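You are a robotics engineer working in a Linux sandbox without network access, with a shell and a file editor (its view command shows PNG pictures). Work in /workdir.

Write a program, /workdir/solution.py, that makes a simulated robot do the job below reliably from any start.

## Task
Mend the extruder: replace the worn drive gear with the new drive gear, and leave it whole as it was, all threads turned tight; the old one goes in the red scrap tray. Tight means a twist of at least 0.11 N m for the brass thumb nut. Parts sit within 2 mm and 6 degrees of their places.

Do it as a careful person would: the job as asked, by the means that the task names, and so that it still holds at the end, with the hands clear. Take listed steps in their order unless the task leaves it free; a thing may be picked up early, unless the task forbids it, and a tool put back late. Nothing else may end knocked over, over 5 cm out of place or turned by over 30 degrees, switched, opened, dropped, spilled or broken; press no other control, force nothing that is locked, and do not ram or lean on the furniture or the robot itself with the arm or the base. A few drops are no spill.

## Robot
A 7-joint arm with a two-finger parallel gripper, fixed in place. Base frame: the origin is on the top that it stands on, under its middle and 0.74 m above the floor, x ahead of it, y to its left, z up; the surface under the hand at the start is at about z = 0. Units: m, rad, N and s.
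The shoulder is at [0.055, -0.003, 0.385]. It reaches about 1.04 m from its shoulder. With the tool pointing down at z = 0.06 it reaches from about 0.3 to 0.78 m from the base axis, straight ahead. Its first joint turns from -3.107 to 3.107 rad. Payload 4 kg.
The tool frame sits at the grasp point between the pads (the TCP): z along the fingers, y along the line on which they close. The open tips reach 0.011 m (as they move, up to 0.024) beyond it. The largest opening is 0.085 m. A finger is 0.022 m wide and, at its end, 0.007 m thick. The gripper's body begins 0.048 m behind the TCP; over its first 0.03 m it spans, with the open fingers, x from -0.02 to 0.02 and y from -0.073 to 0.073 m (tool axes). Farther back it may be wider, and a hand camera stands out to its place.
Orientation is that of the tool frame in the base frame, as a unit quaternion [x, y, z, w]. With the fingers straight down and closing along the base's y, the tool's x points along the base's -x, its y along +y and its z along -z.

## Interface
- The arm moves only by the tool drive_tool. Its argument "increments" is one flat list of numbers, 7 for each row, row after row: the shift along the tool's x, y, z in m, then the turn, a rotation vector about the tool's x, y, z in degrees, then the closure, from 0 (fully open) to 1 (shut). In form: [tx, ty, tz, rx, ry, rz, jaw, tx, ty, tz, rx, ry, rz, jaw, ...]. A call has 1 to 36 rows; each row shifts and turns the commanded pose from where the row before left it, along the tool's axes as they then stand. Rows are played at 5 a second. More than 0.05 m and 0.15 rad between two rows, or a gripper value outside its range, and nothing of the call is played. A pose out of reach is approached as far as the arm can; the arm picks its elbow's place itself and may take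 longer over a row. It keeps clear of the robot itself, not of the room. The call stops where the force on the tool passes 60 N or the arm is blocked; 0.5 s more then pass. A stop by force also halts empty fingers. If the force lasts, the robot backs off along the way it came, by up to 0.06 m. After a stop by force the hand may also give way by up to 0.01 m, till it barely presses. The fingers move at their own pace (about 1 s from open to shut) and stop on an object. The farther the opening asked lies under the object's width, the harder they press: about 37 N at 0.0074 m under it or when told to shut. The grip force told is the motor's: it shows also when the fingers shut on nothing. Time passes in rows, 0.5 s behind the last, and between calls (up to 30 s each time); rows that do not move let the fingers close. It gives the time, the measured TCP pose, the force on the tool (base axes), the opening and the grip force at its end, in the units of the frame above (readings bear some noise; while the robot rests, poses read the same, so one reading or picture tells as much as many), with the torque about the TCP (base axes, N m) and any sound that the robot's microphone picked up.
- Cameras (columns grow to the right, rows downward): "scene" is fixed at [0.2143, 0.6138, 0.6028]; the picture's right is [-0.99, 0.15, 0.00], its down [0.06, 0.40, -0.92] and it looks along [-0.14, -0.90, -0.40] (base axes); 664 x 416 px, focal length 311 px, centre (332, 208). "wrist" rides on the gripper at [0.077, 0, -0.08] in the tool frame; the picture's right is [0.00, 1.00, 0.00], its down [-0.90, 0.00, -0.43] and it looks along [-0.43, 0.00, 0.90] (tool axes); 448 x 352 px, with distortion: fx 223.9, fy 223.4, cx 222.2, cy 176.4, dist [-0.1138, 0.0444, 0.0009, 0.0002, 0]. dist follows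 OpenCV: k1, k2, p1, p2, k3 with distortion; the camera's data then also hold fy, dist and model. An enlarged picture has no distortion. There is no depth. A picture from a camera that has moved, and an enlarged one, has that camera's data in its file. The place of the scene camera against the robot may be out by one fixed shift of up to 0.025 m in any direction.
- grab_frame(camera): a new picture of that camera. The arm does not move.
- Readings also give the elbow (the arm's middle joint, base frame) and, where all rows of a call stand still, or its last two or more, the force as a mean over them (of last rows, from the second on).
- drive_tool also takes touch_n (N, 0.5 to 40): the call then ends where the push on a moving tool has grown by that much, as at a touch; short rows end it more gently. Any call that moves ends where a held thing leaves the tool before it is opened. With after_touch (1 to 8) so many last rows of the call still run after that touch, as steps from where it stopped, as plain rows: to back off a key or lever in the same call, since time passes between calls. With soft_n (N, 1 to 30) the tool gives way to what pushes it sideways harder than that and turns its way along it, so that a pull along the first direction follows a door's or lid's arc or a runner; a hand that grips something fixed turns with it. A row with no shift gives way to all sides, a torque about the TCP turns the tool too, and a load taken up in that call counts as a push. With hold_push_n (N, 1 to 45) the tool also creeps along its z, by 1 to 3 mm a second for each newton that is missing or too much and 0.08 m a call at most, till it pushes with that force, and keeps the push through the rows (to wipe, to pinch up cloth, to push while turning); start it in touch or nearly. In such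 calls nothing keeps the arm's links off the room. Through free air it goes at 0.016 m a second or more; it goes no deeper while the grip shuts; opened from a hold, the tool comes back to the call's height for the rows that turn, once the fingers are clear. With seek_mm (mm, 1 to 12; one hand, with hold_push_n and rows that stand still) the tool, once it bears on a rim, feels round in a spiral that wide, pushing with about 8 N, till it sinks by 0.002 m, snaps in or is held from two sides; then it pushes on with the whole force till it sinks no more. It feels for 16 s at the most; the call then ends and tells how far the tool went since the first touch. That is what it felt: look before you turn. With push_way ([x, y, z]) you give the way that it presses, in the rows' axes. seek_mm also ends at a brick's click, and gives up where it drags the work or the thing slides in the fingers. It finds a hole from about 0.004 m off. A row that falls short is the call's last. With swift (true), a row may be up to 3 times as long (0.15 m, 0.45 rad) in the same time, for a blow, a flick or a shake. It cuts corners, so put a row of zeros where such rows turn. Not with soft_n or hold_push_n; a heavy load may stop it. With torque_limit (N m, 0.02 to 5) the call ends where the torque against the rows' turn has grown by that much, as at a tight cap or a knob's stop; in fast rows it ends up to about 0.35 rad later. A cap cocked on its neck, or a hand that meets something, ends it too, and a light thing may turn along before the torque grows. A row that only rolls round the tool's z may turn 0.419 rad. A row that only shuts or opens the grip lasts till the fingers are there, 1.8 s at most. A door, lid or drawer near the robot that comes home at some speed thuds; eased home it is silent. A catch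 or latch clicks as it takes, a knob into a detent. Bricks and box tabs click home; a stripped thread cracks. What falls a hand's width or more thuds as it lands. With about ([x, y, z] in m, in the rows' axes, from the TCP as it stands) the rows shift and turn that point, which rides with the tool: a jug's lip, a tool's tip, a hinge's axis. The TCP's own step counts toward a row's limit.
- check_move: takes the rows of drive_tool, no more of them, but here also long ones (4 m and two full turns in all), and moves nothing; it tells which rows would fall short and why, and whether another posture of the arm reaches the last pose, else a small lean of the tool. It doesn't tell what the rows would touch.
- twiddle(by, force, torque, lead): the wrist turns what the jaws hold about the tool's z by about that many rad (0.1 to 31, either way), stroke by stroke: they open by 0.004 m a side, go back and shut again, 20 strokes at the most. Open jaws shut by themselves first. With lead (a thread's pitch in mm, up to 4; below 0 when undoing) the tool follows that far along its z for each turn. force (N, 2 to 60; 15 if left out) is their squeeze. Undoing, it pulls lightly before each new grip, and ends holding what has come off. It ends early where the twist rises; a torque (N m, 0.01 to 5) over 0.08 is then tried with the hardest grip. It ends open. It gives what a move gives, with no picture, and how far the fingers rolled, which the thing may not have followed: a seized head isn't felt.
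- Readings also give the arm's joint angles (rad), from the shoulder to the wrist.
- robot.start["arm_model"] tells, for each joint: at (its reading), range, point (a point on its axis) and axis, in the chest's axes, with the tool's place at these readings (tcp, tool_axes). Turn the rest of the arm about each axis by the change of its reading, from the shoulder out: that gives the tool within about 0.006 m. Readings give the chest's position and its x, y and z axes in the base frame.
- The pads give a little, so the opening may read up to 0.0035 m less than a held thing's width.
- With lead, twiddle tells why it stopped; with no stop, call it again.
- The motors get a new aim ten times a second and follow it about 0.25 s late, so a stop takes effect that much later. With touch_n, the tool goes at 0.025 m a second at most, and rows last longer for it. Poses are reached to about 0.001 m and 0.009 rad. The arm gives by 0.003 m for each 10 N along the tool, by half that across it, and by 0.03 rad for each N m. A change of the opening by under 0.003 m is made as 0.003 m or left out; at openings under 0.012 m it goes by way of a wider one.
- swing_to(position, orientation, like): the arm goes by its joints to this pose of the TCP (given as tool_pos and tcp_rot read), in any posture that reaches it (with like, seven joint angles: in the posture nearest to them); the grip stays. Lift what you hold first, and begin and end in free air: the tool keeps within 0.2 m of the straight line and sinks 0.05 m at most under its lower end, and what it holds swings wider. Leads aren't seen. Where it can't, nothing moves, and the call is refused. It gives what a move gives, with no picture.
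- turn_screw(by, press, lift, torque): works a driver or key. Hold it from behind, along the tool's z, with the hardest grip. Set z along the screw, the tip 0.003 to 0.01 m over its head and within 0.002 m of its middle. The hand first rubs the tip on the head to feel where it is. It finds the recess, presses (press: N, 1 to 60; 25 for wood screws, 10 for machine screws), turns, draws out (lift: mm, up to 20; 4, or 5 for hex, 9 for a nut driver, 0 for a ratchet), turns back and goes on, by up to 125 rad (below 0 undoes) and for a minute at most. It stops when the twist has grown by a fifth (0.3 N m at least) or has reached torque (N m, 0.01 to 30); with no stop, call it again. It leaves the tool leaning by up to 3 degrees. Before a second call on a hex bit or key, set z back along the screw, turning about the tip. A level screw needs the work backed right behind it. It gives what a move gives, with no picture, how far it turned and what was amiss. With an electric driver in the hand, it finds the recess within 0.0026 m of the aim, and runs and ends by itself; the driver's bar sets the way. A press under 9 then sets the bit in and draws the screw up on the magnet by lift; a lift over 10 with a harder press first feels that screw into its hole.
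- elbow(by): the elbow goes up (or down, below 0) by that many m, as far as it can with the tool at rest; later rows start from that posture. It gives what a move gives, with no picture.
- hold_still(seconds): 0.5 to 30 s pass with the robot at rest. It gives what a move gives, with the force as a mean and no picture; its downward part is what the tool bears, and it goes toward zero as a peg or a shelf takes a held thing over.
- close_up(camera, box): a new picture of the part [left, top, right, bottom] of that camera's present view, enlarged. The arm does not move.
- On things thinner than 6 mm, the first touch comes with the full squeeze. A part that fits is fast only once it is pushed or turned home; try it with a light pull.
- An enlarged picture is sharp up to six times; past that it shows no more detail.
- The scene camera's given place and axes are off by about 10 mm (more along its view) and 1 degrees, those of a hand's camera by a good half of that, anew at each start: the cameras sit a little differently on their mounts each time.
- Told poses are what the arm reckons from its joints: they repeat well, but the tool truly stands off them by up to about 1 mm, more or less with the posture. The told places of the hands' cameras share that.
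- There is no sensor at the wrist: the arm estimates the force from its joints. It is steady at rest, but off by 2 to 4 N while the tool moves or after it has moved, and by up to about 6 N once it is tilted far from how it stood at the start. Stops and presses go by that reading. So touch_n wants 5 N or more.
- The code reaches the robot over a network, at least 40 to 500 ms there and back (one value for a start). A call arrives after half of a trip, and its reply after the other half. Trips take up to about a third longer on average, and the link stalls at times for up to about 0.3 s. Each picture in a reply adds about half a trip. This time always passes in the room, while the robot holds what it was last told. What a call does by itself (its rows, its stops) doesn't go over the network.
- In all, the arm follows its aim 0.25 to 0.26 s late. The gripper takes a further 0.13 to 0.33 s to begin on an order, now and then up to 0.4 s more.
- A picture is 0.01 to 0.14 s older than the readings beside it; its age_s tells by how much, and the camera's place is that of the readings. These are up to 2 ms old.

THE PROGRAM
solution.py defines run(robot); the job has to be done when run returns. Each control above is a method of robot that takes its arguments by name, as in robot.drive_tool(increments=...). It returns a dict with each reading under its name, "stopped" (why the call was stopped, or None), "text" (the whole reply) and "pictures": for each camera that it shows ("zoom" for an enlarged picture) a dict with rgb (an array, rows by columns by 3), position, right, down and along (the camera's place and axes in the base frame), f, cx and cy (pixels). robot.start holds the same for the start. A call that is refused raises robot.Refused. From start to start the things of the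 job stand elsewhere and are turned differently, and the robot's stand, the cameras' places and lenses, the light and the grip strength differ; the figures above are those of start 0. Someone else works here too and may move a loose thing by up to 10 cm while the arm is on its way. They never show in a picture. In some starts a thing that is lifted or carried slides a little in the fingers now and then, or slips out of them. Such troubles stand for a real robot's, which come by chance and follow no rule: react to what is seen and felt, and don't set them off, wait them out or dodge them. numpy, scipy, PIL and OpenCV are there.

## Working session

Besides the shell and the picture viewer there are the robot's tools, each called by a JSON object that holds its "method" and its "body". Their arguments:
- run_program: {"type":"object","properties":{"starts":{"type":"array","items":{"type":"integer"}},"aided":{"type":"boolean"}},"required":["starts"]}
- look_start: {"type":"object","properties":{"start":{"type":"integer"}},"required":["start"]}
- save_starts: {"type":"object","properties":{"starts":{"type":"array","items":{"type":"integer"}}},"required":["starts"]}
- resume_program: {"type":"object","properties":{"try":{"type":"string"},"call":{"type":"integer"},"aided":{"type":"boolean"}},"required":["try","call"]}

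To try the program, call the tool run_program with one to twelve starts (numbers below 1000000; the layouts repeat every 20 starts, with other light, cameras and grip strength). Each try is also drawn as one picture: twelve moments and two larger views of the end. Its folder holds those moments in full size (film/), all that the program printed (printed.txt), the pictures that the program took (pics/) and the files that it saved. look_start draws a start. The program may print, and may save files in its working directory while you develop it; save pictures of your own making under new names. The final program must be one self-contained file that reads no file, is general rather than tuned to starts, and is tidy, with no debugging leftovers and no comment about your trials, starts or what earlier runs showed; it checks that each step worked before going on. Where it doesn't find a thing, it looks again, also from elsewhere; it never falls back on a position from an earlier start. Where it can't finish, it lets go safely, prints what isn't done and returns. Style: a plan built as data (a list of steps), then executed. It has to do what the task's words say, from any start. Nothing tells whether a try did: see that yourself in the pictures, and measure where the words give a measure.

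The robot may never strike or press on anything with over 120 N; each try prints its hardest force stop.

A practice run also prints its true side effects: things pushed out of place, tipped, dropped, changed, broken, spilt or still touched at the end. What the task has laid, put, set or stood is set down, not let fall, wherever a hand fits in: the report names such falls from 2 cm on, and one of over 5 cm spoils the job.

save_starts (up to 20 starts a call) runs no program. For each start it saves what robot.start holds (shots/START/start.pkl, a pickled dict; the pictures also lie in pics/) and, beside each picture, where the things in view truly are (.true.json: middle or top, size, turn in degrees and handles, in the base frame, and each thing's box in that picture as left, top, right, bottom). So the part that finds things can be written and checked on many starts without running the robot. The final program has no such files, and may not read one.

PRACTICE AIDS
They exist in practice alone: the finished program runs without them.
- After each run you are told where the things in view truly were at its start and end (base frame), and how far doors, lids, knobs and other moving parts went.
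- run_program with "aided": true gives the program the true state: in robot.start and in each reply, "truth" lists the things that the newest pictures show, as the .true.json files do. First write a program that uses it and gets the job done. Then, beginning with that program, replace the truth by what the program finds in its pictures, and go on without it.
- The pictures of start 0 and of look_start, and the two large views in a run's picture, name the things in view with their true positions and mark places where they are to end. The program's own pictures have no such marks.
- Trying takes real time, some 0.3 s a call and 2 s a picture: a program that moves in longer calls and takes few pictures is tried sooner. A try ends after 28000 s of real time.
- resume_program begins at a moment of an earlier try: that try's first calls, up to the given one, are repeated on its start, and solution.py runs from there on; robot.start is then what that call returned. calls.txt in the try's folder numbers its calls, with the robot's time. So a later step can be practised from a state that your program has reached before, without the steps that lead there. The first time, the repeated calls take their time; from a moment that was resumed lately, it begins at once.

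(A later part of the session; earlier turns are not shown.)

```bash
cd /workdir && cat src/c_bench.py src/d_arm.py
```

```text
class Bench:
    """The bench top around a point, as one wide picture shows it."""
    STEP = 2 * MM

    def __init__(self, view, middle, half=0.3):
        self.view, self.middle, self.half = view, middle, half
        self.grid = table_grid(middle, half, self.STEP)
        self.points = self.grid.reshape(-1, 3)
        self.colours = view.balanced()
        light = self.colours.mean(2)
        detail = np.abs(self.colours - cv2.GaussianBlur(self.colours, (0, 0), 2.5)).max(2) / (light + 0.1)
        bare = (light > 0.5) & (np.ptp(self.colours, axis=2) < 0.3 * light) & (detail < 0.055)
        bare = (view.sample(bare.astype(np.float32), self.grid) > 0.5).astype(np.uint8)
        count, patches = cv2.connectedComponents(cv2.erode(bare, np.ones((3, 3), np.uint8)))
        near = np.linalg.norm(self.grid[..., :2] - middle[:2], axis=2) < 0.15
        largest = 1 + np.bincount(patches[near], minlength=count + 1)[1:].argmax()
        self.bare = cv2.dilate((patches == largest).astype(np.uint8), np.ones((3, 3), np.uint8)) > 0

    def room(self, points, without=None, radius=0.0):
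        """The distance from each point to the nearest thing, leaving out one thing of that radius."""
        bare = cv2.medianBlur(self.bare.astype(np.uint8), 3)
        if without is not None:
            for z in (0.0, without[2] / 2, without[2]):
                smear = self.view.along_sight(at_height(without, z), 0.0)
                bare[np.linalg.norm(self.grid - smear, axis=2) < radius] = 1
        room = cv2.distanceTransform(np.pad(bare, 1), cv2.DIST_L2, 5)[1:-1, 1:-1] * self.STEP
        cells = np.rint((np.asarray(points)[..., :2] - self.grid[0, 0, :2]) / self.STEP).astype(int)
        cells = np.clip(cells, 0, len(room) - 1)
        return room[cells[..., 1], cells[..., 0]]

    def blobs(self, values, size, least, alone=1.0):
        """Places where the values stand out over about that size, and by how much; the plainest first."""
        blur = 0.33 * size / self.STEP
        values = values.astype(np.float32)
        standing = cv2.GaussianBlur(values, (0, 0), blur) - alone * cv2.GaussianBlur(values, (0, 0), 2.5 * blur)
        return [(self.points[k], float(standing.flat[k])) for k in peaks(standing, 2 * int(1.5 * blur) + 1)
                if standing.flat[k] > least]

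    def things(self, shape):
        """Places where something of the shape's size lies, at the height of its top."""
        solid = cv2.morphologyEx((~self.bare).astype(np.uint8), cv2.MORPH_CLOSE, np.ones((3, 3), np.uint8))
        return [(at_height(self.view.along_sight(point, shape.height / 2), shape.height), plain)
                for point, plain in self.blobs(solid, 1.2 * shape.width + 6 * MM, 0.05, alone=1.7)]

    def teal_things(self):
        red, green, blue = self.colours.transpose(2, 0, 1)
        teal = np.minimum(green, blue) - red - 0.4 * np.abs(green - blue) > 0.2 * (green + 0.08)
        return [point for point, _ in self.blobs(self.view.sample(teal.astype(np.float32), self.grid), 0.075, 0.06)]

    def tray(self):
        """The rim of the red tray, with its long side as x, or None."""
        red, green, blue = self.colours.transpose(2, 0, 1)
        is_red = (red > 0.22) & (red > 1.5 * np.maximum(green, blue)) & (green - blue < 0.2 * (red - blue))
        grid = table_grid(self.middle, self.half, self.STEP, TRAY_SIZE[2])
        mask = (self.view.sample(is_red.astype(np.float32), grid) > 0.5).astype(np.uint8)
        mask = cv2.morphologyEx(mask, cv2.MORPH_CLOSE, np.ones((3, 3), np.uint8))
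        for contour in cv2.findContours(mask, cv2.RETR_EXTERNAL, cv2.CHAIN_APPROX_SIMPLE)[0]:
            middle, sides, angle = cv2.minAreaRect(contour)
            excess = np.sort(sides)[::-1] * self.STEP - TRAY_SIZE[:2]
            if np.all((excess > -0.012) & (excess < 0.025)):
                yaw = np.radians(angle + (90 if sides[0] < sides[1] else 0))
                return Pose(grid[0, 0] + np.array([*middle, 0]) * self.STEP, about_z(yaw))
        return None


# ---------------------------------------------------------------- moving

WIDEST = 85 * MM
SHOULDER = np.array([0.055, 0.0, 0.0])
NO_MOVE = np.zeros(3)


def pointing_down(yaw):
    """The tool's axes with the fingers down and the camera on the side yaw."""
    return about_z(yaw) @ np.diag([1.0, -1.0, -1.0])


def azimuth(point):
    return float(np.arctan2(point[1] - SHOULDER[1], point[0] - SHOULDER[0]))


class Arm:
    """Moves in the base frame, keeps track of the commanded pose and watches what is held."""

    def __init__(self, robot):
        self.robot = robot
        self.opening = WIDEST
        self.held_width = None
        self.read(robot.start)
        self.aim, self.aim_axes = self.position, self.axes
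        self.mount = np.zeros(6)
        camera = View(robot.start["pictures"]["wrist"], self.mount)
        self.lens = camera.picture
        self.camera_at, self.camera_axes = self.axes.T @ (camera.eye - self.position), self.axes.T @ camera.axes

    def read(self, reply):
        self.position = np.array(reply["tool_pos"])
        self.axes = Rotation.from_quat(reply["tcp_rot"]).as_matrix()
        self.width = reply["gripper_width"]
        self.twist = reply["torque"][2]
        self.wrist = reply["joint angles"][6]
        self.stopped = reply["stopped"]

    def play(self, steps, **options):
        """Plays steps of (shift, turn, opening) and tells whether all of them ran."""
        for first in range(0, len(steps), 36):
            start, rows = self.aim, []
            for shift, turn, self.opening in steps[first:first + 36]:
                rows += [*self.aim_axes.T @ shift, *np.degrees(self.aim_axes.T @ turn), 1 - self.opening / WIDEST]
                self.aim, self.aim_axes = self.aim + shift, rotation(turn) @ self.aim_axes
            self.read(self.robot.drive_tool(increments=[float(value) for value in rows], **options))
            if self.stopped and "row's line" in self.stopped:
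                way = (self.aim - start) / np.linalg.norm(self.aim - start)
                self.aim = start + way * (way @ (self.position - start))
            elif self.stopped or "hold_push_n" in options:
                self.aim, self.aim_axes = self.position, self.axes
            if self.held_width and self.opening == 0:
                self.check_hold()
            if self.stopped:
                return False
        return True

    def check_hold(self):
        if self.stopped and "row's line" not in self.stopped:
            stopped = self.stopped
            self.read(self.robot.drive_tool(increments=[0, 0, 0, 0, 0, 0, 1] * 4))
            self.stopped = stopped
        if self.width < self.held_width - 6 * MM:
            self.held_width = None
            raise Slipped

    def move(self, position, axes=None, opening=None, step=0.04, rest=0, **options):
        """Goes straight to a pose, in rows no longer than step and none so short as to be lost."""
        opening = self.opening if opening is None else opening
        shift = position - self.aim
        turn = NO_MOVE if axes is None else Rotation.from_matrix(axes @ self.aim_axes.T).as_rotvec()
        length, angle = np.linalg.norm(shift), np.linalg.norm(turn)
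        count = max(int(np.ceil(max(length / step, angle / 0.14))), 1)
        shifts, turns = min(count, int(length / (0.15 * MM))), min(count, int(angle / 0.003))
        steps = [(shift / shifts if k < shifts else NO_MOVE, turn / turns if k < turns else NO_MOVE, opening)
                 for k in range(count + rest)]
        return self.play(steps, **options)

    def go(self, position, axes=None, **options):
        """A move through free air, which has to arrive."""
        if not self.move(position, axes, **options):
            raise Unfinished(f"the arm was stopped ({self.stopped})")

    def lower(self, z, step=2 * MM):
        """Sinks to the height z, or until something is touched; tells whether it was."""
        return not self.move(at_height(self.aim, z), step=step, touch_n=6)

    def rest(self, rows=2):
        self.play([(NO_MOVE, NO_MOVE, self.opening)] * rows)

    def set_opening(self, opening):
        if opening > 0:
            self.held_width = None
        self.play([(NO_MOVE, NO_MOVE, opening)] * 2)

    def grip(self, width):
        """Shuts the fingers and tells whether they hold something of that width."""
        self.set_opening(0.0)
        self.held_width = self.width if abs(self.width - width) < 2.5 * MM else None
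        return self.held_width is not None

    def take_posture(self, position, yaw):
        """Goes to a pose the way round that the wrist allows, then sets the elbow straight up."""
        axes, side = pointing_down(yaw), azimuth(position)
        wrist = float(wrap(yaw - side))
        turn = wrist - self.wrist + side - azimuth(self.aim)
        if abs(turn) > 2.0:
            self.go(self.aim, about_z(turn / 2) @ self.aim_axes)
        self.go(position, axes)
        try:
            self.read(self.robot.swing_to(position=position.tolist(),
                                          orientation=Rotation.from_matrix(axes).as_quat().tolist(),
                                          like=[side, 0.5, 0.0, 1.6, 0.0, 1.0, wrist]))
        except self.robot.Refused:
            return
        self.aim, self.aim_axes = (self.position, self.axes) if self.stopped else (position, axes)

    def frame(self):
        return View(self.robot.grab_frame(camera="wrist")["pictures"]["wrist"], self.mount)

    def close_up(self, point, size):
        """An enlarged picture of a patch that wide around the point, or None if that is out of view."""
        axes = self.axes @ self.camera_axes
        view = View({**self.lens, "position": self.position + self.axes @ self.camera_at,
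                     "right": axes[:, 0], "down": axes[:, 1], "along": axes[:, 2]}, self.mount)
        full = np.array(view.rgb.shape[1::-1], float)
        middle = view.pixels(point)
        if np.any(middle < 0.03 * full) or np.any(middle > 0.97 * full):
            return None
        half = full / 2 * np.clip(size * view.scale(point) / full[1], 1 / 6, 1)
        middle = np.clip(middle, half, full - half)
        reply = self.robot.close_up(camera="wrist", box=[int(edge) for edge in (*middle - half, *middle + half)])
        return View(reply["pictures"]["zoom"], self.mount)
```

```bash
cd /workdir && cat src/e_job.py; cat dev/harness.py
```

```text
# ---------------------------------------------------------------- the job
# The extruder's frame has its origin on the bench under the motor shaft; -y is the open side,
# where the tray stands. The hand keeps its camera over that side.

STUD = 15.5 * MM
STUD_TOP = 96 * MM
SHAFT_TOP = 60 * MM
COVER_TOP = 84 * MM
PITCH = 0.7 * MM
TIGHT = 0.13  # N m, a little over what is asked
SEARCH_Z = 0.42
TRAVEL_Z = 0.14
GOOD_MATCH = 0.62
WORK_YAW = np.pi
BENCH_YAWS = np.radians(np.arange(180, 331, 10))
STROKE_START, STROKE_ROWS, STROKE_ROW = np.radians(160), 6, np.radians(24)
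STROKE_TURNS = STROKE_ROWS * STROKE_ROW / (2 * np.pi)
VIEWPOINTS = [(0.0, -0.09, 0.22, 215), (0.04, -0.10, 0.24, 270), (-0.08, -0.10, 0.24, 180),
              (0.10, -0.08, 0.24, 240), (-0.05, -0.06, 0.32, 300), (0.0, -0.12, 0.32, 170)]


@dataclass(eq=False)
class Part:
    name: str
    shape: Shape
    seat: tuple  # of its underside, in the extruder's frame
    entry_z: float  # the top of the stud or shaft that it goes on
    place: str = "seat"  # or "bench", "hand", "tray", "lost"
    pose: Pose = None  # on the bench, as last seen
    hold: Pose = None  # in the tool's frame
    tight_z: float = None  # a nut's top as it was found


class Job:
    def __init__(self, robot):
        self.arm = Arm(robot)
        self.origin, self.yaw, self.tray = None, 0.0, None
        self.parts = {part.name: part for part in (
            Part("front nut", NUT, (-STUD, -STUD, COVER_TOP), STUD_TOP),
            Part("rear nut", NUT, (STUD, STUD, COVER_TOP), STUD_TOP),
            Part("fan", FAN, (0, 0, 74 * MM), STUD_TOP),
            Part("heat sink", SINK, (0, 0, 64 * MM), STUD_TOP),
            Part("worn gear", GEAR, (0, 0, 48 * MM), SHAFT_TOP),
            Part("new gear", GEAR, (0, 0, 48 * MM), SHAFT_TOP, "lost"))}

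    def at(self, x, y, z):
        return self.origin + about_z(self.yaw) @ np.array([x, y, z])

    def tool(self, yaw):
        return pointing_down(self.yaw + yaw)

    def seated(self, part):
        return Pose(self.at(*part.seat) + part.shape.height * UP, about_z(self.yaw))

    # -- getting about

    def rise(self, z=TRAVEL_Z):
        if self.arm.aim[2] < z - MM:
            self.arm.go(at_height(self.arm.aim, z), step=0.02)

    def travel(self, point, axes=None, z=TRAVEL_Z, opening=None):
        self.rise()
        self.arm.go(at_height(point, z), axes, opening=opening, rest=1)

    def stand_back(self, viewpoint=VIEWPOINTS[0]):
        """Goes to a viewpoint in a fresh posture and maps the bench from there."""
        *position, yaw = viewpoint
        self.rise()
        self.arm.take_posture(self.at(*position), self.yaw + np.radians(yaw))
        return self.bench()

    def bench(self):
        return Bench(self.arm.frame(), self.origin)

    # -- finding things

    def look_for(self, shape, guess, reach, spread=np.pi, slack=MM):
        """The shape's pose within reach of the guess and slack of its height, or None."""
        view = self.arm.close_up(guess.position, 1.35 * shape.width + 2 * reach)
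        if view is None:
            return None
        pose = view.search(shape, guess, reach, spread)
        if pose.score < GOOD_MATCH or abs(pose.position[2] - guess.position[2]) > slack + 0.035 * (view.eye[2] - guess.position[2]):
            return None
        pose.view = view
        return pose

    def look_on_bench(self, part, guess, reach):
        """The part's pose on the bench near the guess, or None."""
        shape = part.shape
        pose = self.look_for(shape, guess, reach)
        if pose is None or (shape is GEAR and is_brass(pose.view, pose) != (part.name == "new gear")):
            return None
        turn = wrap(heading(pose.axes) - heading(guess.axes), shape.period)
        return Pose(pose.view.along_sight(pose.position, shape.height), about_z(turn) @ guess.axes, pose.score)

    def find_extruder(self):
        arm = self.arm
        self.rise(SEARCH_Z)
        first = azimuth(arm.aim)
        for turn in (0.0, 0.6, -0.6, 1.2, -1.2, 0.3, -0.3, 1.8, -1.8):
            side = float(np.clip(first + turn, -2.2, 2.2))
            lookout = SHOULDER + np.array([0.42 * np.cos(side), 0.42 * np.sin(side), SEARCH_Z])
            arm.take_posture(lookout, side)
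            for spot in Bench(arm.frame(), arm.position, 0.5).teal_things()[:10]:
                pose = self.look_for_cover(at_height(spot, COVER_TOP))
                if pose and self.confirm_extruder(pose):
                    return
                if pose:
                    arm.take_posture(lookout, side)
        raise Unfinished("the extruder was not found")

    def look_for_cover(self, point):
        """The fan with its nuts within a few centimetres of the point, or None."""
        view = self.arm.close_up(point, 0.13)
        if view is None:
            return None
        hub = view.search(HUB, Pose(point, np.eye(3)), 0.04)
        pose = view.search(COVER, Pose(view.along_sight(hub.position, COVER_TOP), np.eye(3)), 2 * MM)
        if pose.score < GOOD_MATCH or abs(pose.position[2] - COVER_TOP) > 0.025:
            return None
        return Pose(view.along_sight(pose.position, COVER_TOP), pose.axes)

    def confirm_extruder(self, pose):
        """Looks again from above, which a printed picture fails, and finds the open side by the tray."""
        side = azimuth(pose.position)
        for turn, back in ((0.0, 0.0), (0.7, 0.0), (-0.7, 0.0), (0.0, 0.08)):
            self.arm.go(at_height(pose.position - back * about_z(side)[:, 0], 0.36), pointing_down(side + turn), rest=1)
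            again = self.look_for_cover(pose.position)
            if again is None or apart(again.position, pose.position) > 0.025:
                return False
            self.tray = Bench(self.arm.frame(), again.position).tray()
            if self.tray:
                self.origin, self.yaw = at_height(again.position, 0.0), heading(again.axes)
                if (self.tray.position - self.origin) @ again.axes @ [1, 1, 0] > 0:
                    self.yaw += np.pi
                return True
        raise Unfinished("the scrap tray was not found")

    def calibrate(self):
        """Finds the extruder's exact place and the camera's true mount from views all round the fan."""
        arm, sightings = self.arm, []
        arm.take_posture(self.at(0, -0.03, 0.36), self.yaw + np.radians(215))
        for x, y, z, yaw in ((0, -0.03, 0.26, 215), (0, -0.02, 0.24, 180), (0, 0, 0.14, 180), (0.04, 0, 0.14, 180),
                             (-0.01, -0.04, 0.14, 180), (0, 0, 0.14, 230), (0, 0, 0.14, 290)):
            arm.go(self.at(x, y, z), self.tool(np.radians(yaw)), rest=2)
            guess = Pose(self.at(0, 0, COVER_TOP), about_z(self.yaw))
            pose = self.look_for(COVER, guess, 0.015, 0.05, slack=0.025)
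            if pose:
                sightings.append((pose.view, pose.view.axes.T @ (pose.position - pose.view.eye),
                                  pose.view.axes.T @ pose.axes[:, 0]))
                arm.mount, self.origin, self.yaw, misfit = adjust(sightings, arm.mount, self.origin, self.yaw)
        if len(sightings) < 5 or misfit > 0.5 * MM:
            raise Unfinished("the extruder could not be measured")

    def spot_part(self, part, bench):
        """Looks closely at what in the bench map might be the part."""
        things = bench.things(part.shape)
        if part.pose:
            things.sort(key=lambda thing: max(apart(thing[0], part.pose.position) - 0.11, 0) * 3 - thing[1])
        axes = part.pose.axes if part.pose else np.eye(3)
        for point, _ in things[:6]:
            pose = self.look_on_bench(part, Pose(point, axes), 0.012)
            if pose:
                part.pose, part.place = pose, "bench"
                return True
        return False

    def find(self, part):
        for viewpoint in VIEWPOINTS:
            if self.spot_part(part, self.stand_back(viewpoint)):
                return
        raise Unfinished(f"the {part.name} was not found")

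    def find_tray(self):
        for viewpoint in VIEWPOINTS:
            self.tray = self.stand_back(viewpoint).tray()
            if self.tray:
                return
        raise Unfinished("the scrap tray was not found")

    def trace(self, part):
        """Finds a part that has slipped out of the fingers."""
        seat = self.seated(part)
        part.pose = Pose(self.arm.position, part.pose.axes if part.pose else seat.axes)
        self.travel(seat.position, self.tool(WORK_YAW), opening=0.06)
        if self.on_seat(part, 6 * MM if part.shape is NUT else 2 * MM):
            part.place = "seat"
        else:
            self.find(part)

    def on_seat(self, part, slack):
        """The part's pose if it is seen on its stud or shaft, no more than slack over its seat."""
        seat = self.seated(part)
        pose = self.look_for(part.shape, Pose(seat.position + slack / 3 * UP, seat.axes), 4 * MM,
                             np.pi if part.shape.round else 0.05, slack)
        if pose is None:
            return None
        sight = pose.position - pose.view.eye
        on_axis = pose.view.eye + sight * (sight[:2] @ (seat.position - pose.view.eye)[:2]) / (sight[:2] @ sight[:2])
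        if apart(on_axis, seat.position) > 1.5 * MM or not -2 * MM < on_axis[2] - seat.position[2] < slack:
            return None
        return Pose(on_axis, pose.axes, pose.score)

    # -- room for the hand

    def hand_room(self, bench, points, yaw, shape, without=None):
        """The least gap between the open hand, down at each point, and what stands around it."""
        axes = self.tool(yaw)
        half = (shape.width + shape.gap) / 2 + 4 * MM
        own = shape.width * (0.5 if shape.round else 0.71) + 6 * MM
        gaps = [np.full(len(points), 0.02)]
        for side in (-1, 1):
            gaps.append(bench.room(points + side * half * axes[:, 1], without, own) - 0.012)
            gaps.append(bench.room(points + side * (half + 0.02) * axes[:, 1], without, own) + 0.004)
            for offset, radius in (([0, side * (half + 0.025), 0], 0.022), ([0.077, side * 0.025, 0], 0.028)):
                gaps.append(np.linalg.norm((points + axes @ offset - self.origin)[:, :2], axis=1) - radius - 0.028)
        wrist = np.abs(wrap(self.yaw + yaw - np.arctan2(points[:, 1], points[:, 0] - SHOULDER[0])))
        return np.where(wrist < 2.6, np.min(gaps, axis=0), -1.0)

    def free_spot(self, part, bench):
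        """Where, and with which turn of the hand, to set the part down."""
        points = bench.grid[::3, ::3].reshape(-1, 3)
        local = (points - self.origin) @ about_z(self.yaw)
        own = part.shape.width * (0.5 if part.shape.round else 0.71)
        fit = np.minimum(bench.room(points) - own, 0.018)
        for other in self.parts.values():
            if other is not part and other.place == "bench":
                gap = np.linalg.norm((points - other.pose.position)[:, :2], axis=1) - own - other.shape.width * 0.71
                fit = np.minimum(fit, gap - 0.008)
        reach = np.linalg.norm(points[:, :2], axis=1)
        cost = (0.05 * np.linalg.norm(local - [0, -0.06, 0], axis=1) + 0.1 * np.maximum(local[:, 1], 0)
                + 0.5 * np.maximum(0.33 - reach, 0) + 0.5 * np.maximum(reach - 0.7, 0))
        yaws = np.radians([180, 225, 270])
        merit = np.array([np.minimum(fit, self.hand_room(bench, points, yaw, part.shape)) - cost - 0.001 * k
                          for k, yaw in enumerate(yaws)])
        k, best = np.unravel_index(merit.argmax(), merit.shape)
        if merit[k, best] + cost[best] < 0:
            raise Unfinished(f"there is no room for the {part.name}")
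        return points[best], yaws[k]

    def grip_yaw(self, part, bench):
        """The turn of the hand that has most room around the part."""
        if part.shape.round:
            yaws = BENCH_YAWS
        else:
            yaws = np.radians(170) + (heading(part.pose.axes) - self.yaw - np.radians(170)) % (np.pi / 2)
            yaws = [yaw for yaw in (yaws, yaws + np.pi / 2) if yaw < np.radians(335)]
        now = (heading(self.arm.aim_axes) - self.yaw) % (2 * np.pi)
        point = part.pose.position
        return max(yaws, key=lambda yaw: self.hand_room(bench, point[None], yaw, part.shape, point)[0]
                   - 0.004 * abs(yaw - now))

    # -- picking up and setting down

    def take(self, part, pose):
        """Shuts the fingers on a part that is known to be at the pose."""
        arm = self.arm
        if not arm.grip(part.shape.width):
            arm.set_opening(part.shape.width + part.shape.gap)
            return False
        part.place = "hand"
        part.hold = Pose(arm.axes.T @ (pose.position - arm.position), arm.axes.T @ pose.axes)
        return True

    def pick_up(self, part):
        """Takes the part from the bench, looking afresh at each stage of the way down."""
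        arm, shape = self.arm, part.shape
        for _ in range(6):
            self.travel(part.pose.position, opening=shape.width + shape.gap + 0.01)
            pose, bench = self.look_on_bench(part, part.pose, 0.012), self.bench()
            if pose is None:
                if not self.spot_part(part, bench):
                    self.find(part)
                continue
            part.pose = pose
            yaw = self.grip_yaw(part, bench)
            self.travel(pose.position, self.tool(yaw))
            arm.go(at_height(pose.position, shape.grip_z + 0.025), opening=shape.width + shape.gap + 4 * MM, rest=1)
            pose = self.look_on_bench(part, pose, 5 * MM)
            if pose is None:
                continue
            arm.go(at_height(pose.position, arm.aim[2]))
            if arm.lower(shape.grip_z, 4 * MM) and arm.position[2] > shape.grip_z + 2 * MM:
                continue
            arm.rest()
            pose = self.look_on_bench(part, pose, 3 * MM)
            if pose is None:
                continue
            if apart(pose.position, arm.position) > 0.4 * MM:
                arm.go(arm.aim + 0.7 * at_height(pose.position - arm.position, 0.0))
            if self.take(part, pose):
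                pose = self.look_on_bench(part, pose, 3 * MM)
                if pose:
                    part.pose = pose
                    part.hold = Pose(arm.axes.T @ (pose.position - arm.position), arm.axes.T @ pose.axes)
                return
        raise Unfinished(f"the {part.name} could not be picked up")

    def held_pose(self, part):
        arm = self.arm
        return Pose(arm.position + arm.axes @ part.hold.position, arm.axes @ part.hold.axes)

    def check_grip(self, part):
        """Looks at the held part and notes where it has slid to; tells by how much it leans."""
        arm, shape = self.arm, part.shape
        guess = self.held_pose(part)
        view = arm.close_up(guess.position, 1.35 * shape.width + 0.01)
        found = view.search(shape, guess, 6 * MM, np.pi if shape.round else 0.03)
        found = view.refine(shape, found, lift=True, hinge=arm.axes[:, 1])
< truncated lines 311-382 >
...   raise Unfinished(f"the {nut.name} could not be gripped")
        arm.go(before + 4 * MM * UP, rest=2)
        if arm.position[2] - before[2] > 2.6 * MM:
            return True
        arm.go(before)
        nut.place = "seat"
        arm.set_opening(NUT.width + NUT.gap)
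        arm.go(start)
        return False

    def unscrew(self, nut):
        self.over_nut(nut)
        if nut.tight_z is None:
            nut.tight_z = self.nut_top(nut)
            self.strokes(12, 1)
        for _ in range(10):
            if self.comes_off(nut):
                return
            self.strokes(2, 1)
        raise Unfinished(f"the {nut.name} does not come off")

    def twist_nut(self, rows):
        """One tightening stroke; tells the twist that the nut held at its end."""
        arm, wide = self.arm, NUT.width + NUT.gap
        still = [(NO_MOVE, NO_MOVE, 0.0)]
        arm.play(self.rolls(1, wide, rows) + still + self.rolls(-1, 0.0, rows) + 2 * still)
        held = arm.twist
        arm.set_opening(wide)
        return held - arm.twist

    def screw_on(self, nut):
        self.over_nut(nut)
        for _ in range(12):
            turns_left = (self.nut_top(nut) - nut.tight_z) / PITCH
            if turns_left < 1.5:
                break
            self.strokes(int(np.clip((turns_left - 1) / STROKE_TURNS, 1, 4)), -1, 1.5 * MM)
        else:
            raise Unfinished(f"the {nut.name} does not take the thread")
        firm = 0
        for _ in range(14):
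            firm = firm + 1 if self.twist_nut(1 if firm else STROKE_ROWS) >= TIGHT else 0
            if firm == 2:
                break
        if firm < 2 or self.nut_top(nut) - nut.tight_z > MM:
            raise Unfinished(f"the {nut.name} did not come tight")
        self.rise()

    # -- taking parts off and putting them on

    def lift_off(self, part):
        """Takes the part off its studs or shaft."""
        arm, shape = self.arm, part.shape
        if shape is NUT:
            self.unscrew(part)
        else:
            seat = self.at(*part.seat)
            self.travel(seat, self.tool(WORK_YAW), opening=shape.width + shape.gap)
            pose = self.on_seat(part, 2 * MM) or self.seated(part)
            arm.go(seat + (shape.grip_z + 0.016) * UP, step=0.02, rest=1)
            self.reach_down(seat + shape.grip_z * UP)
            if not self.take(part, pose):
                raise Unfinished(f"the {part.name} could not be gripped")
        clear_z = part.entry_z + shape.height + part.hold.position[2] + 4 * MM
        if not arm.move(at_height(arm.aim, clear_z), step=5 * MM):
            raise Unfinished(f"the {part.name} is stuck")
        self.rise()

    def reach_down(self, point):
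        """Lowers the open fingers to the point, trying a little to each side if they land on something."""
        arm = self.arm
        above = arm.aim[2]
        for aside in (0.0, 0.8 * MM, -0.8 * MM, 1.6 * MM, -1.6 * MM):
            arm.go(at_height(point + aside * arm.aim_axes[:, 0], above))
            if not arm.lower(point[2], 3 * MM) or arm.position[2] < point[2] + 2 * MM:
                return
            arm.go(at_height(arm.aim, above))
        raise Unfinished("the fingers do not fit in")

    def fitting_axes(self, part):
        """The tool's axes at which the held part has the turn of its seat."""
        if part.shape.round:
            return self.tool(WORK_YAW)
        turn = heading(self.held_pose(part).axes) - heading(self.arm.axes)
        yaw = np.radians(170) + (-turn - np.radians(170)) % (2 * np.pi)
        while yaw > np.radians(300):
            yaw -= part.shape.period
        return self.tool(yaw)

    def insert(self, part):
        """Lowers the held part onto its studs or shaft; tells whether it went all the way."""
        arm, shape = self.arm, part.shape
        seat = self.seated(part).position
        axes = self.fitting_axes(part)
        entry = at_height(seat, part.entry_z + shape.height)
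        self.travel(seat - axes @ part.hold.position, axes)
        for attempt in range(3):
            arm.go(entry + 8 * MM * UP - axes @ part.hold.position, step=0.02, rest=2)
            self.check_grip(part)
            home = seat - axes @ part.hold.position
            slack = 6 * MM if shape is NUT else 1.6 * MM
            arm.go(entry + 3 * MM * UP - axes @ part.hold.position, rest=1)
            arm.lower(home[2] - 3 * MM)
            if arm.position[2] - home[2] > max(slack, entry[2] - seat[2] - 3 * MM):
                arm.play([(NO_MOVE, NO_MOVE, 0.0)] * 4, hold_push_n=8, seek_mm=2 + attempt)
            if arm.position[2] - home[2] > slack:
                arm.lower(home[2] - 3 * MM)
            if arm.position[2] - home[2] < slack:
                return True
            arm.go(at_height(arm.aim, entry[2] + 8 * MM + part.hold.position[2]), step=5 * MM)
        return False

    def until_done(self, part, action):
        """Does the action, and again after finding the part each time it slips out of the fingers."""
        for _ in range(5):
            try:
                return action(part)
            except Slipped:
                self.trace(part)
        raise Unfinished(f"the {part.name} keeps slipping")

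    # -- the steps of the plan

    def take_off(self, part):
        if part.place == "seat":
            spot = self.free_spot(part, self.stand_back())
            self.lift_off(part)
            self.park(part, spot)

    def scrap(self, part):
        self.find_tray()
        if part.place == "seat":
            self.lift_off(part)
        else:
            self.pick_up(part)
        for _ in range(6):
            self.travel(self.tray.position, self.tool(WORK_YAW))
            tray = self.bench().tray()
            if tray and apart(tray.position, self.arm.position) < 0.012:
                break
            self.tray = tray
            if tray is None:
                self.find_tray()
        else:
            raise Unfinished("the scrap tray could not be reached")
        self.set_down(part, 4 * MM)
        part.place = "tray"

    def put_on(self, part):
        for _ in range(4):
            if part.place == "bench":
                self.stand_back()
                self.pick_up(part)
                if not self.insert(part):
                    self.park(part)
                    continue
                part.place = "seat"
                self.arm.set_opening(part.shape.width + part.shape.gap)
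                self.rise()
            if self.on_seat(part, 6 * MM if part.shape is NUT else 2 * MM):
                return self.screw_on(part) if part.shape is NUT else None
            self.trace(part)
        raise Unfinished(f"the {part.name} does not go on")

    def inspect(self):
        self.travel(self.origin, self.tool(WORK_YAW), opening=WIDEST)
        for name in ("fan", "front nut", "rear nut"):
            if not self.on_seat(self.parts[name], 1.5 * MM):
                raise Unfinished(f"the {name} is not in its place")

    def withdraw(self):
        """Sets down what is held and takes the hand clear."""
        for part in self.parts.values():
            if part.place == "hand" and self.arm.held_width:
                self.park(part)
        if self.origin is not None:
            self.travel(self.at(0, -0.08, 0), z=0.25)


def is_brass(view, pose):
    """Whether the gear at the pose is yellow, on its top or its sides."""
    rings = np.array([circle(radius, 24, z=z)[:, :3] for radius, z in ((4.5, 0), (6.5, -4), (6.5, -9))])
    red, green, blue = view.sample(view.rgb, pose.position + rings * MM).astype(float).transpose(2, 0, 1)
    return bool(np.percentile((green - blue) / (red + 20), 85) > 0.2)


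def adjust(sightings, mount, origin, yaw):
    """The camera mount and the extruder's origin and yaw that best explain the sightings, and their misfit."""
    def misfits(x):
        rows = [x[:6] * 0.014]
        for view, middle, side in sightings:
            view.set_mount(x[:6])
            point, way = view.eye + view.axes @ middle, view.axes @ side
            rows.append([*view.along_sight(point, COVER_TOP)[:2] - x[6:8], 0.15 * (point[2] - COVER_TOP),
                         0.03 * wrap(np.arctan2(way[1], way[0]) - x[8])])
        return np.concatenate(rows) / MM

    result = least_squares(misfits, [*mount, *origin[:2], yaw], x_scale=MM)
    return result.x[:6], at_height(result.x[6:8], 0.0), result.x[8], np.sqrt(np.mean(result.fun[6:] ** 2)) * MM


PLAN = [
    ("find the extruder", Job.find_extruder, None),
    ("measure the extruder", Job.calibrate, None),
    ("find the new gear", Job.find, "new gear"),
    ("take off the front nut", Job.take_off, "front nut"),
    ("take off the rear nut", Job.take_off, "rear nut"),
    ("take off the fan", Job.take_off, "fan"),
    ("take off the heat sink", Job.take_off, "heat sink"),
    ("put the worn gear in the scrap tray", Job.scrap, "worn gear"),
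    ("put on the new gear", Job.put_on, "new gear"),
    ("put on the heat sink", Job.put_on, "heat sink"),
    ("put on the fan", Job.put_on, "fan"),
    ("screw on the rear nut", Job.put_on, "rear nut"),
    ("screw on the front nut", Job.put_on, "front nut"),
    ("inspect the extruder", Job.inspect, None),
]


def run(robot):
    job = Job(robot)
    for number, (title, step, name) in enumerate(PLAN):
        try:
            if name:
                job.until_done(job.parts[name], lambda part: step(job, part))
            else:
                step(job)
        except (Unfinished, robot.Refused) as trouble:
            print(f"Stopped: {trouble}. Not done: {'; '.join(entry[0] for entry in PLAN[number:])}.")
            break
    try:
        job.withdraw()
    except (Unfinished, Slipped, robot.Refused) as trouble:
        print(f"The hand could not be taken clear: {trouble}.")


# ======================= development harness =======================
import pickle, time, traceback, functools
np.set_printoptions(precision=1, suppress=True, linewidth=200)
_S = dict(t=0.0, n=0, truth=[], depth=0, job=None, fits=[])
def _log(*a):
    with open('log.txt', 'a') as f: print(f"{_S['n']:4d} {_S['t']:6.1f} " + ' ' * _S['depth'], *a, file=f)
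def _E(p):
    j = _S['job']
    return (np.asarray(p) if j.origin is None else about_z(j.yaw).T @ (np.asarray(p) - j.origin)) * 1000
_SHORT = {'brass thumb nut': 'nut', 'extruder fan': 'fan', 'extruder heat sink': 'sink', 'worn drive gear': 'worn', 'new drive gear': 'new', 'red scrap tray': 'tray'}
def _truths():
    return [(_SHORT[t['name']], np.array([*t['centre'][:2], t['foot_top_z'][1]]), t['yaw'], t['tilt']) for t in _S['truth'] if t['name'] in _SHORT and 'centre' in t]
def _near(p):
    T = _truths()
    if not T: return ''
    n, c, y, tl = min(T, key=lambda t: np.linalg.norm(t[1] - p))
    return f"true {n} {_E(c)} yaw {(y - np.degrees(_S['job'].yaw) + 180) % 360 - 180:.0f} tilt {tl}"
def _fmt(x):
    if isinstance(x, Part): return x.name
    if isinstance(x, Pose): return f"<{_E(x.position)} {np.degrees(wrap(heading(x.axes) - _S['job'].yaw)):.1f} s{x.score:.2f}>"
    if isinstance(x, Shape): return [k for k, v in globals().items() if v is x][0]
    if isinstance(x, np.ndarray): return str(_E(x)) if x.shape == (3,) else '.'
    if isinstance(x, (float, np.floating)): return f'{x:.4g}'
    if isinstance(x, tuple): return '(' + ','.join(map(_fmt, x)) + ')'
    if isinstance(x, (Bench, View)): return '.'
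    return str(x)
class _Rec:
    def __init__(s, r): s._r = r; s.start = r.start; s.Refused = r.Refused
    def __getattr__(s, name):
        def call(**kw):
            r = getattr(s._r, name)(**kw); _S['n'] += 1; _S['t'] = r.get('time_s', _S['t'])
            if r.get('pictures') and 'truth' in r: _S['truth'] = r['truth']
            if name == 'grab_frame': _log('frame', ' '.join(f"{n}({','.join(str(int(round(v))) for v in _E(c))}{'/%d' % tl if tl else ''})" for n, c, y, tl in _truths()))
            elif name not in ('close_up', 'check_move'):
                known = ('time_s', 'tool_pos', 'tcp_rot', 'wrist_force', 'torque', 'gripper_width', 'gripper_force', 'joint angles', 'elbow', 'chest position', 'chest axes', "joints allow a turn about the tool's z of", 'mean force')
                extra = [l[:60] if "row's line" in l else l[:300] for l in r['text'].split('\n') if l.split(':')[0] not in known]
                R = Rotation.from_quat(r['tcp_rot']).as_matrix()
                _log(f"~{name[:5]} {len(kw.get('increments', [])) // 7} {[k for k in kw if k.endswith(('_n', '_mm'))] or ''} p={_E(r['tool_pos'])} y={np.degrees(heading(R) - _S['job'].yaw) % 360:.1f} F={r['wrist_force']} Tz={r['torque'][2]} w={r['gripper_width'] * 1000:.1f} g={r['gripper_force']} j3={r['joint angles'][2]:.2f}", extra or '')
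            return r
        return call
def _wrap(cls, name, enter=True):
    f = getattr(cls, name)
    @functools.wraps(f)
    def g(self, *a, **k):
        if cls is Job: _S['job'] = self
        head = f"{name}({', '.join(map(_fmt, a))})"
        if enter: _log('>', head)
        _S['depth'] += 1
        try: r = f(self, *a, **k)
        except BaseException as e:
            _S['depth'] -= 1; _log('!', name, repr(e)); raise
        _S['depth'] -= 1
        if r is not None or not enter: _log('=', head if not enter else name, '->', _fmt(r), _near(r.position) if isinstance(r, Pose) else '')
        if name in ('check_grip', 'pick_up', 'take') and a[0].hold is not None:
            _log('  hold', a[0].hold.position * 1000, 'lean %.1f' % np.degrees(np.arcsin(a[0].hold.axes[0, 2])), _fmt(self.held_pose(a[0])), _near(self.held_pose(a[0]).position))
        if name == 'calibrate': _log('  mount', self.arm.mount * 1000, self.origin * 1000, np.degrees(self.yaw))
        return r
    setattr(cls, name, g)
for _n in [n for n, v in vars(Job).items() if callable(v) and not n.startswith('_') and n not in ('at', 'tool', 'seated', 'rise', 'travel', 'bench', 'hand_room', 'held_pose', 'rolls', 'until_done', 'fitting_axes', 'look_for')]:
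    _wrap(Job, _n, _n not in ('look_on_bench', 'on_seat', 'nut_top', 'free_spot', 'grip_yaw', 'look_for_cover', 'twist_nut', 'take', 'check_grip'))
_search = View.search
def _search2(self, shape, guess, reach, spread=np.pi):
    r = _search(self, shape, guess, reach, spread)
    self.n = _S['n']; arm = _S['job'].arm
    _S['fits'].append(dict(n=_S['n'], shape=_fmt(shape), guess=(guess.position, guess.axes), reach=reach, spread=spread, out=(r.position, r.axes, r.score), mount=arm.mount.copy(), truth=_truths(), tool=(arm.position, arm.axes), held=arm.held_width, E=(_S['job'].origin, _S['job'].yaw), pic={k: v for k, v in self.picture.items() if k != 'rgb'}))
    _log('  search', _fmt(shape), _fmt(r), _near(r.position))
    return r
View.search = _search2
PLAN = [(t, getattr(Job, s.__name__), n) for t, s, n in PLAN]
_run = run
def run(robot):
    try: _run(_Rec(robot))
    except BaseException:
        _log(traceback.format_exc()); print(traceback.format_exc()[-120:])
    finally:
        pickle.dump(_S['fits'], open('fits.pkl', 'wb'))
```

```bash
cd /workdir && sed -n 305,390p src/e_job.py; ls runs | tail -20; ls runs/013_start3 runs/013_start4; cat runs/013_start4/calls.txt | head -5
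```

```text
        """Looks at the held part and notes where it has slid to; tells by how much it leans."""
        arm, shape = self.arm, part.shape
        guess = self.held_pose(part)
        view = arm.close_up(guess.position, 1.35 * shape.width + 0.01)
        found = view.search(shape, guess, 6 * MM, np.pi if shape.round else 0.03)
        found = view.refine(shape, found, lift=True, hinge=arm.axes[:, 1])
        if apart(view.along_sight(found.position, guess.position[2]), guess.position) < 0.5 * MM:
            return 0.0
        if found.score > GOOD_MATCH:
            part.hold = Pose(arm.axes.T @ (found.position - arm.position), arm.axes.T @ found.axes)
        return float(np.arccos(np.clip(-part.hold.axes[2, 2], -1, 1)))

    def set_down(self, part, floor_z=0.0):
        """Lowers the held part until it stands, and lets go."""
        arm, shape = self.arm, part.shape
        touch_z = floor_z + shape.height + part.hold.position[2]
        arm.go(at_height(arm.aim, touch_z + 0.014), step=0.025)
        if not arm.lower(touch_z - 8 * MM):
            raise Unfinished(f"the {part.name} did not come to stand")
        pose = self.held_pose(part)
        part.pose = Pose(at_height(pose.position, floor_z + shape.height), about_z(heading(pose.axes)))
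        part.place = "bench"
        arm.set_opening(shape.width + shape.gap)
        self.rise()

    def park(self, part, spot=None):
        """Sets the held part on a free spot of the bench."""
        self.rise()
        for _ in range(4):
            point, yaw = spot or self.free_spot(part, self.bench())
            self.travel(point, self.tool(yaw))
            if self.bench().room(point) > part.shape.width * (0.5 if part.shape.round else 0.71):
                return self.set_down(part)
            spot = None
        raise Unfinished(f"there is no room for the {part.name}")

    # -- the nuts

    def over_nut(self, nut):
        """Puts the open fingers round the nut, ready for a stroke."""
        seat = self.at(*nut.seat)
        self.travel(seat, self.tool(STROKE_START), opening=NUT.width + NUT.gap)
        self.arm.go(seat + (NUT.grip_z + 0.016) * UP)
        if self.arm.lower(seat[2] + NUT.grip_z, 4 * MM) and self.arm.position[2] > seat[2] + NUT.grip_z + 2 * MM:
            raise Unfinished(f"the fingers do not fit round the {nut.name}")
        self.arm.rest()

    def rolls(self, way, opening, rows=STROKE_ROWS):
        return [(NO_MOVE, way * STROKE_ROW * UP, opening)] * rows

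    def strokes(self, count, way, press=0.0):
        """Turns the nut stroke by stroke, off (way 1) or on (way -1); begins and ends open."""
        wide = NUT.width + NUT.gap
        push = [(-press * UP, NO_MOVE, 0.0)] if press else []
        ease = [(press * UP, NO_MOVE, wide)] if press else []
        turn = [(NO_MOVE, NO_MOVE, 0.0)] + push + self.rolls(way, 0.0) + [(NO_MOVE, NO_MOVE, wide)] + ease
        back = self.rolls(-way, wide)
        stroke = turn + back if way > 0 else back + turn
        for done in range(0, count, 2):
            if not self.arm.play(stroke * min(2, count - done)):
                raise Unfinished(f"the nut's stroke was stopped ({self.arm.stopped})")

    def nut_top(self, nut):
        self.arm.rest()
        pose = self.on_seat(nut, 0.013)
        if pose is None:
            raise Unfinished(f"the {nut.name} is not on its stud")
        return pose.position[2]

    def comes_off(self, nut):
        """Grips the nut and pulls lightly; keeps hold of it if it follows."""
        arm = self.arm
        start = arm.aim
        top = at_height(self.at(*nut.seat), self.nut_top(nut))
        arm.go(at_height(start, max(top[2] - NUT.height + NUT.grip_z, start[2])))
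        before = arm.aim
        if not self.take(nut, Pose(top, about_z(self.yaw))):
            raise Unfinished(f"the {nut.name} could not be gripped")
        arm.go(before + 4 * MM * UP, rest=2)
        if arm.position[2] - before[2] > 2.6 * MM:
            return True
        arm.go(before)
        nut.place = "seat"
        arm.set_opening(NUT.width + NUT.gap)
        arm.go(start)
        return False
010_start4
010_start5
010_start7
011_start1
011_start11
011_start13
011_start16
011_start19
011_start8
012_start1
012_start11
012_start13
013_start0
013_start1
013_start10
013_start17
013_start2
013_start3
013_start4
013_start5
runs/013_start3:
calls.txt
film
film.png
fits.pkl
log.txt
pics
printed.txt
solution.py

runs/013_start4:
calls.txt
film
film.png
fits.pkl
log.txt
pics
printed.txt
solution.py
1 1.1 s drive_tool
2 3.6 s drive_tool
3 6.2 s drive_tool
4 7.4 s swing_to
5 7.5 s grab_frame
```

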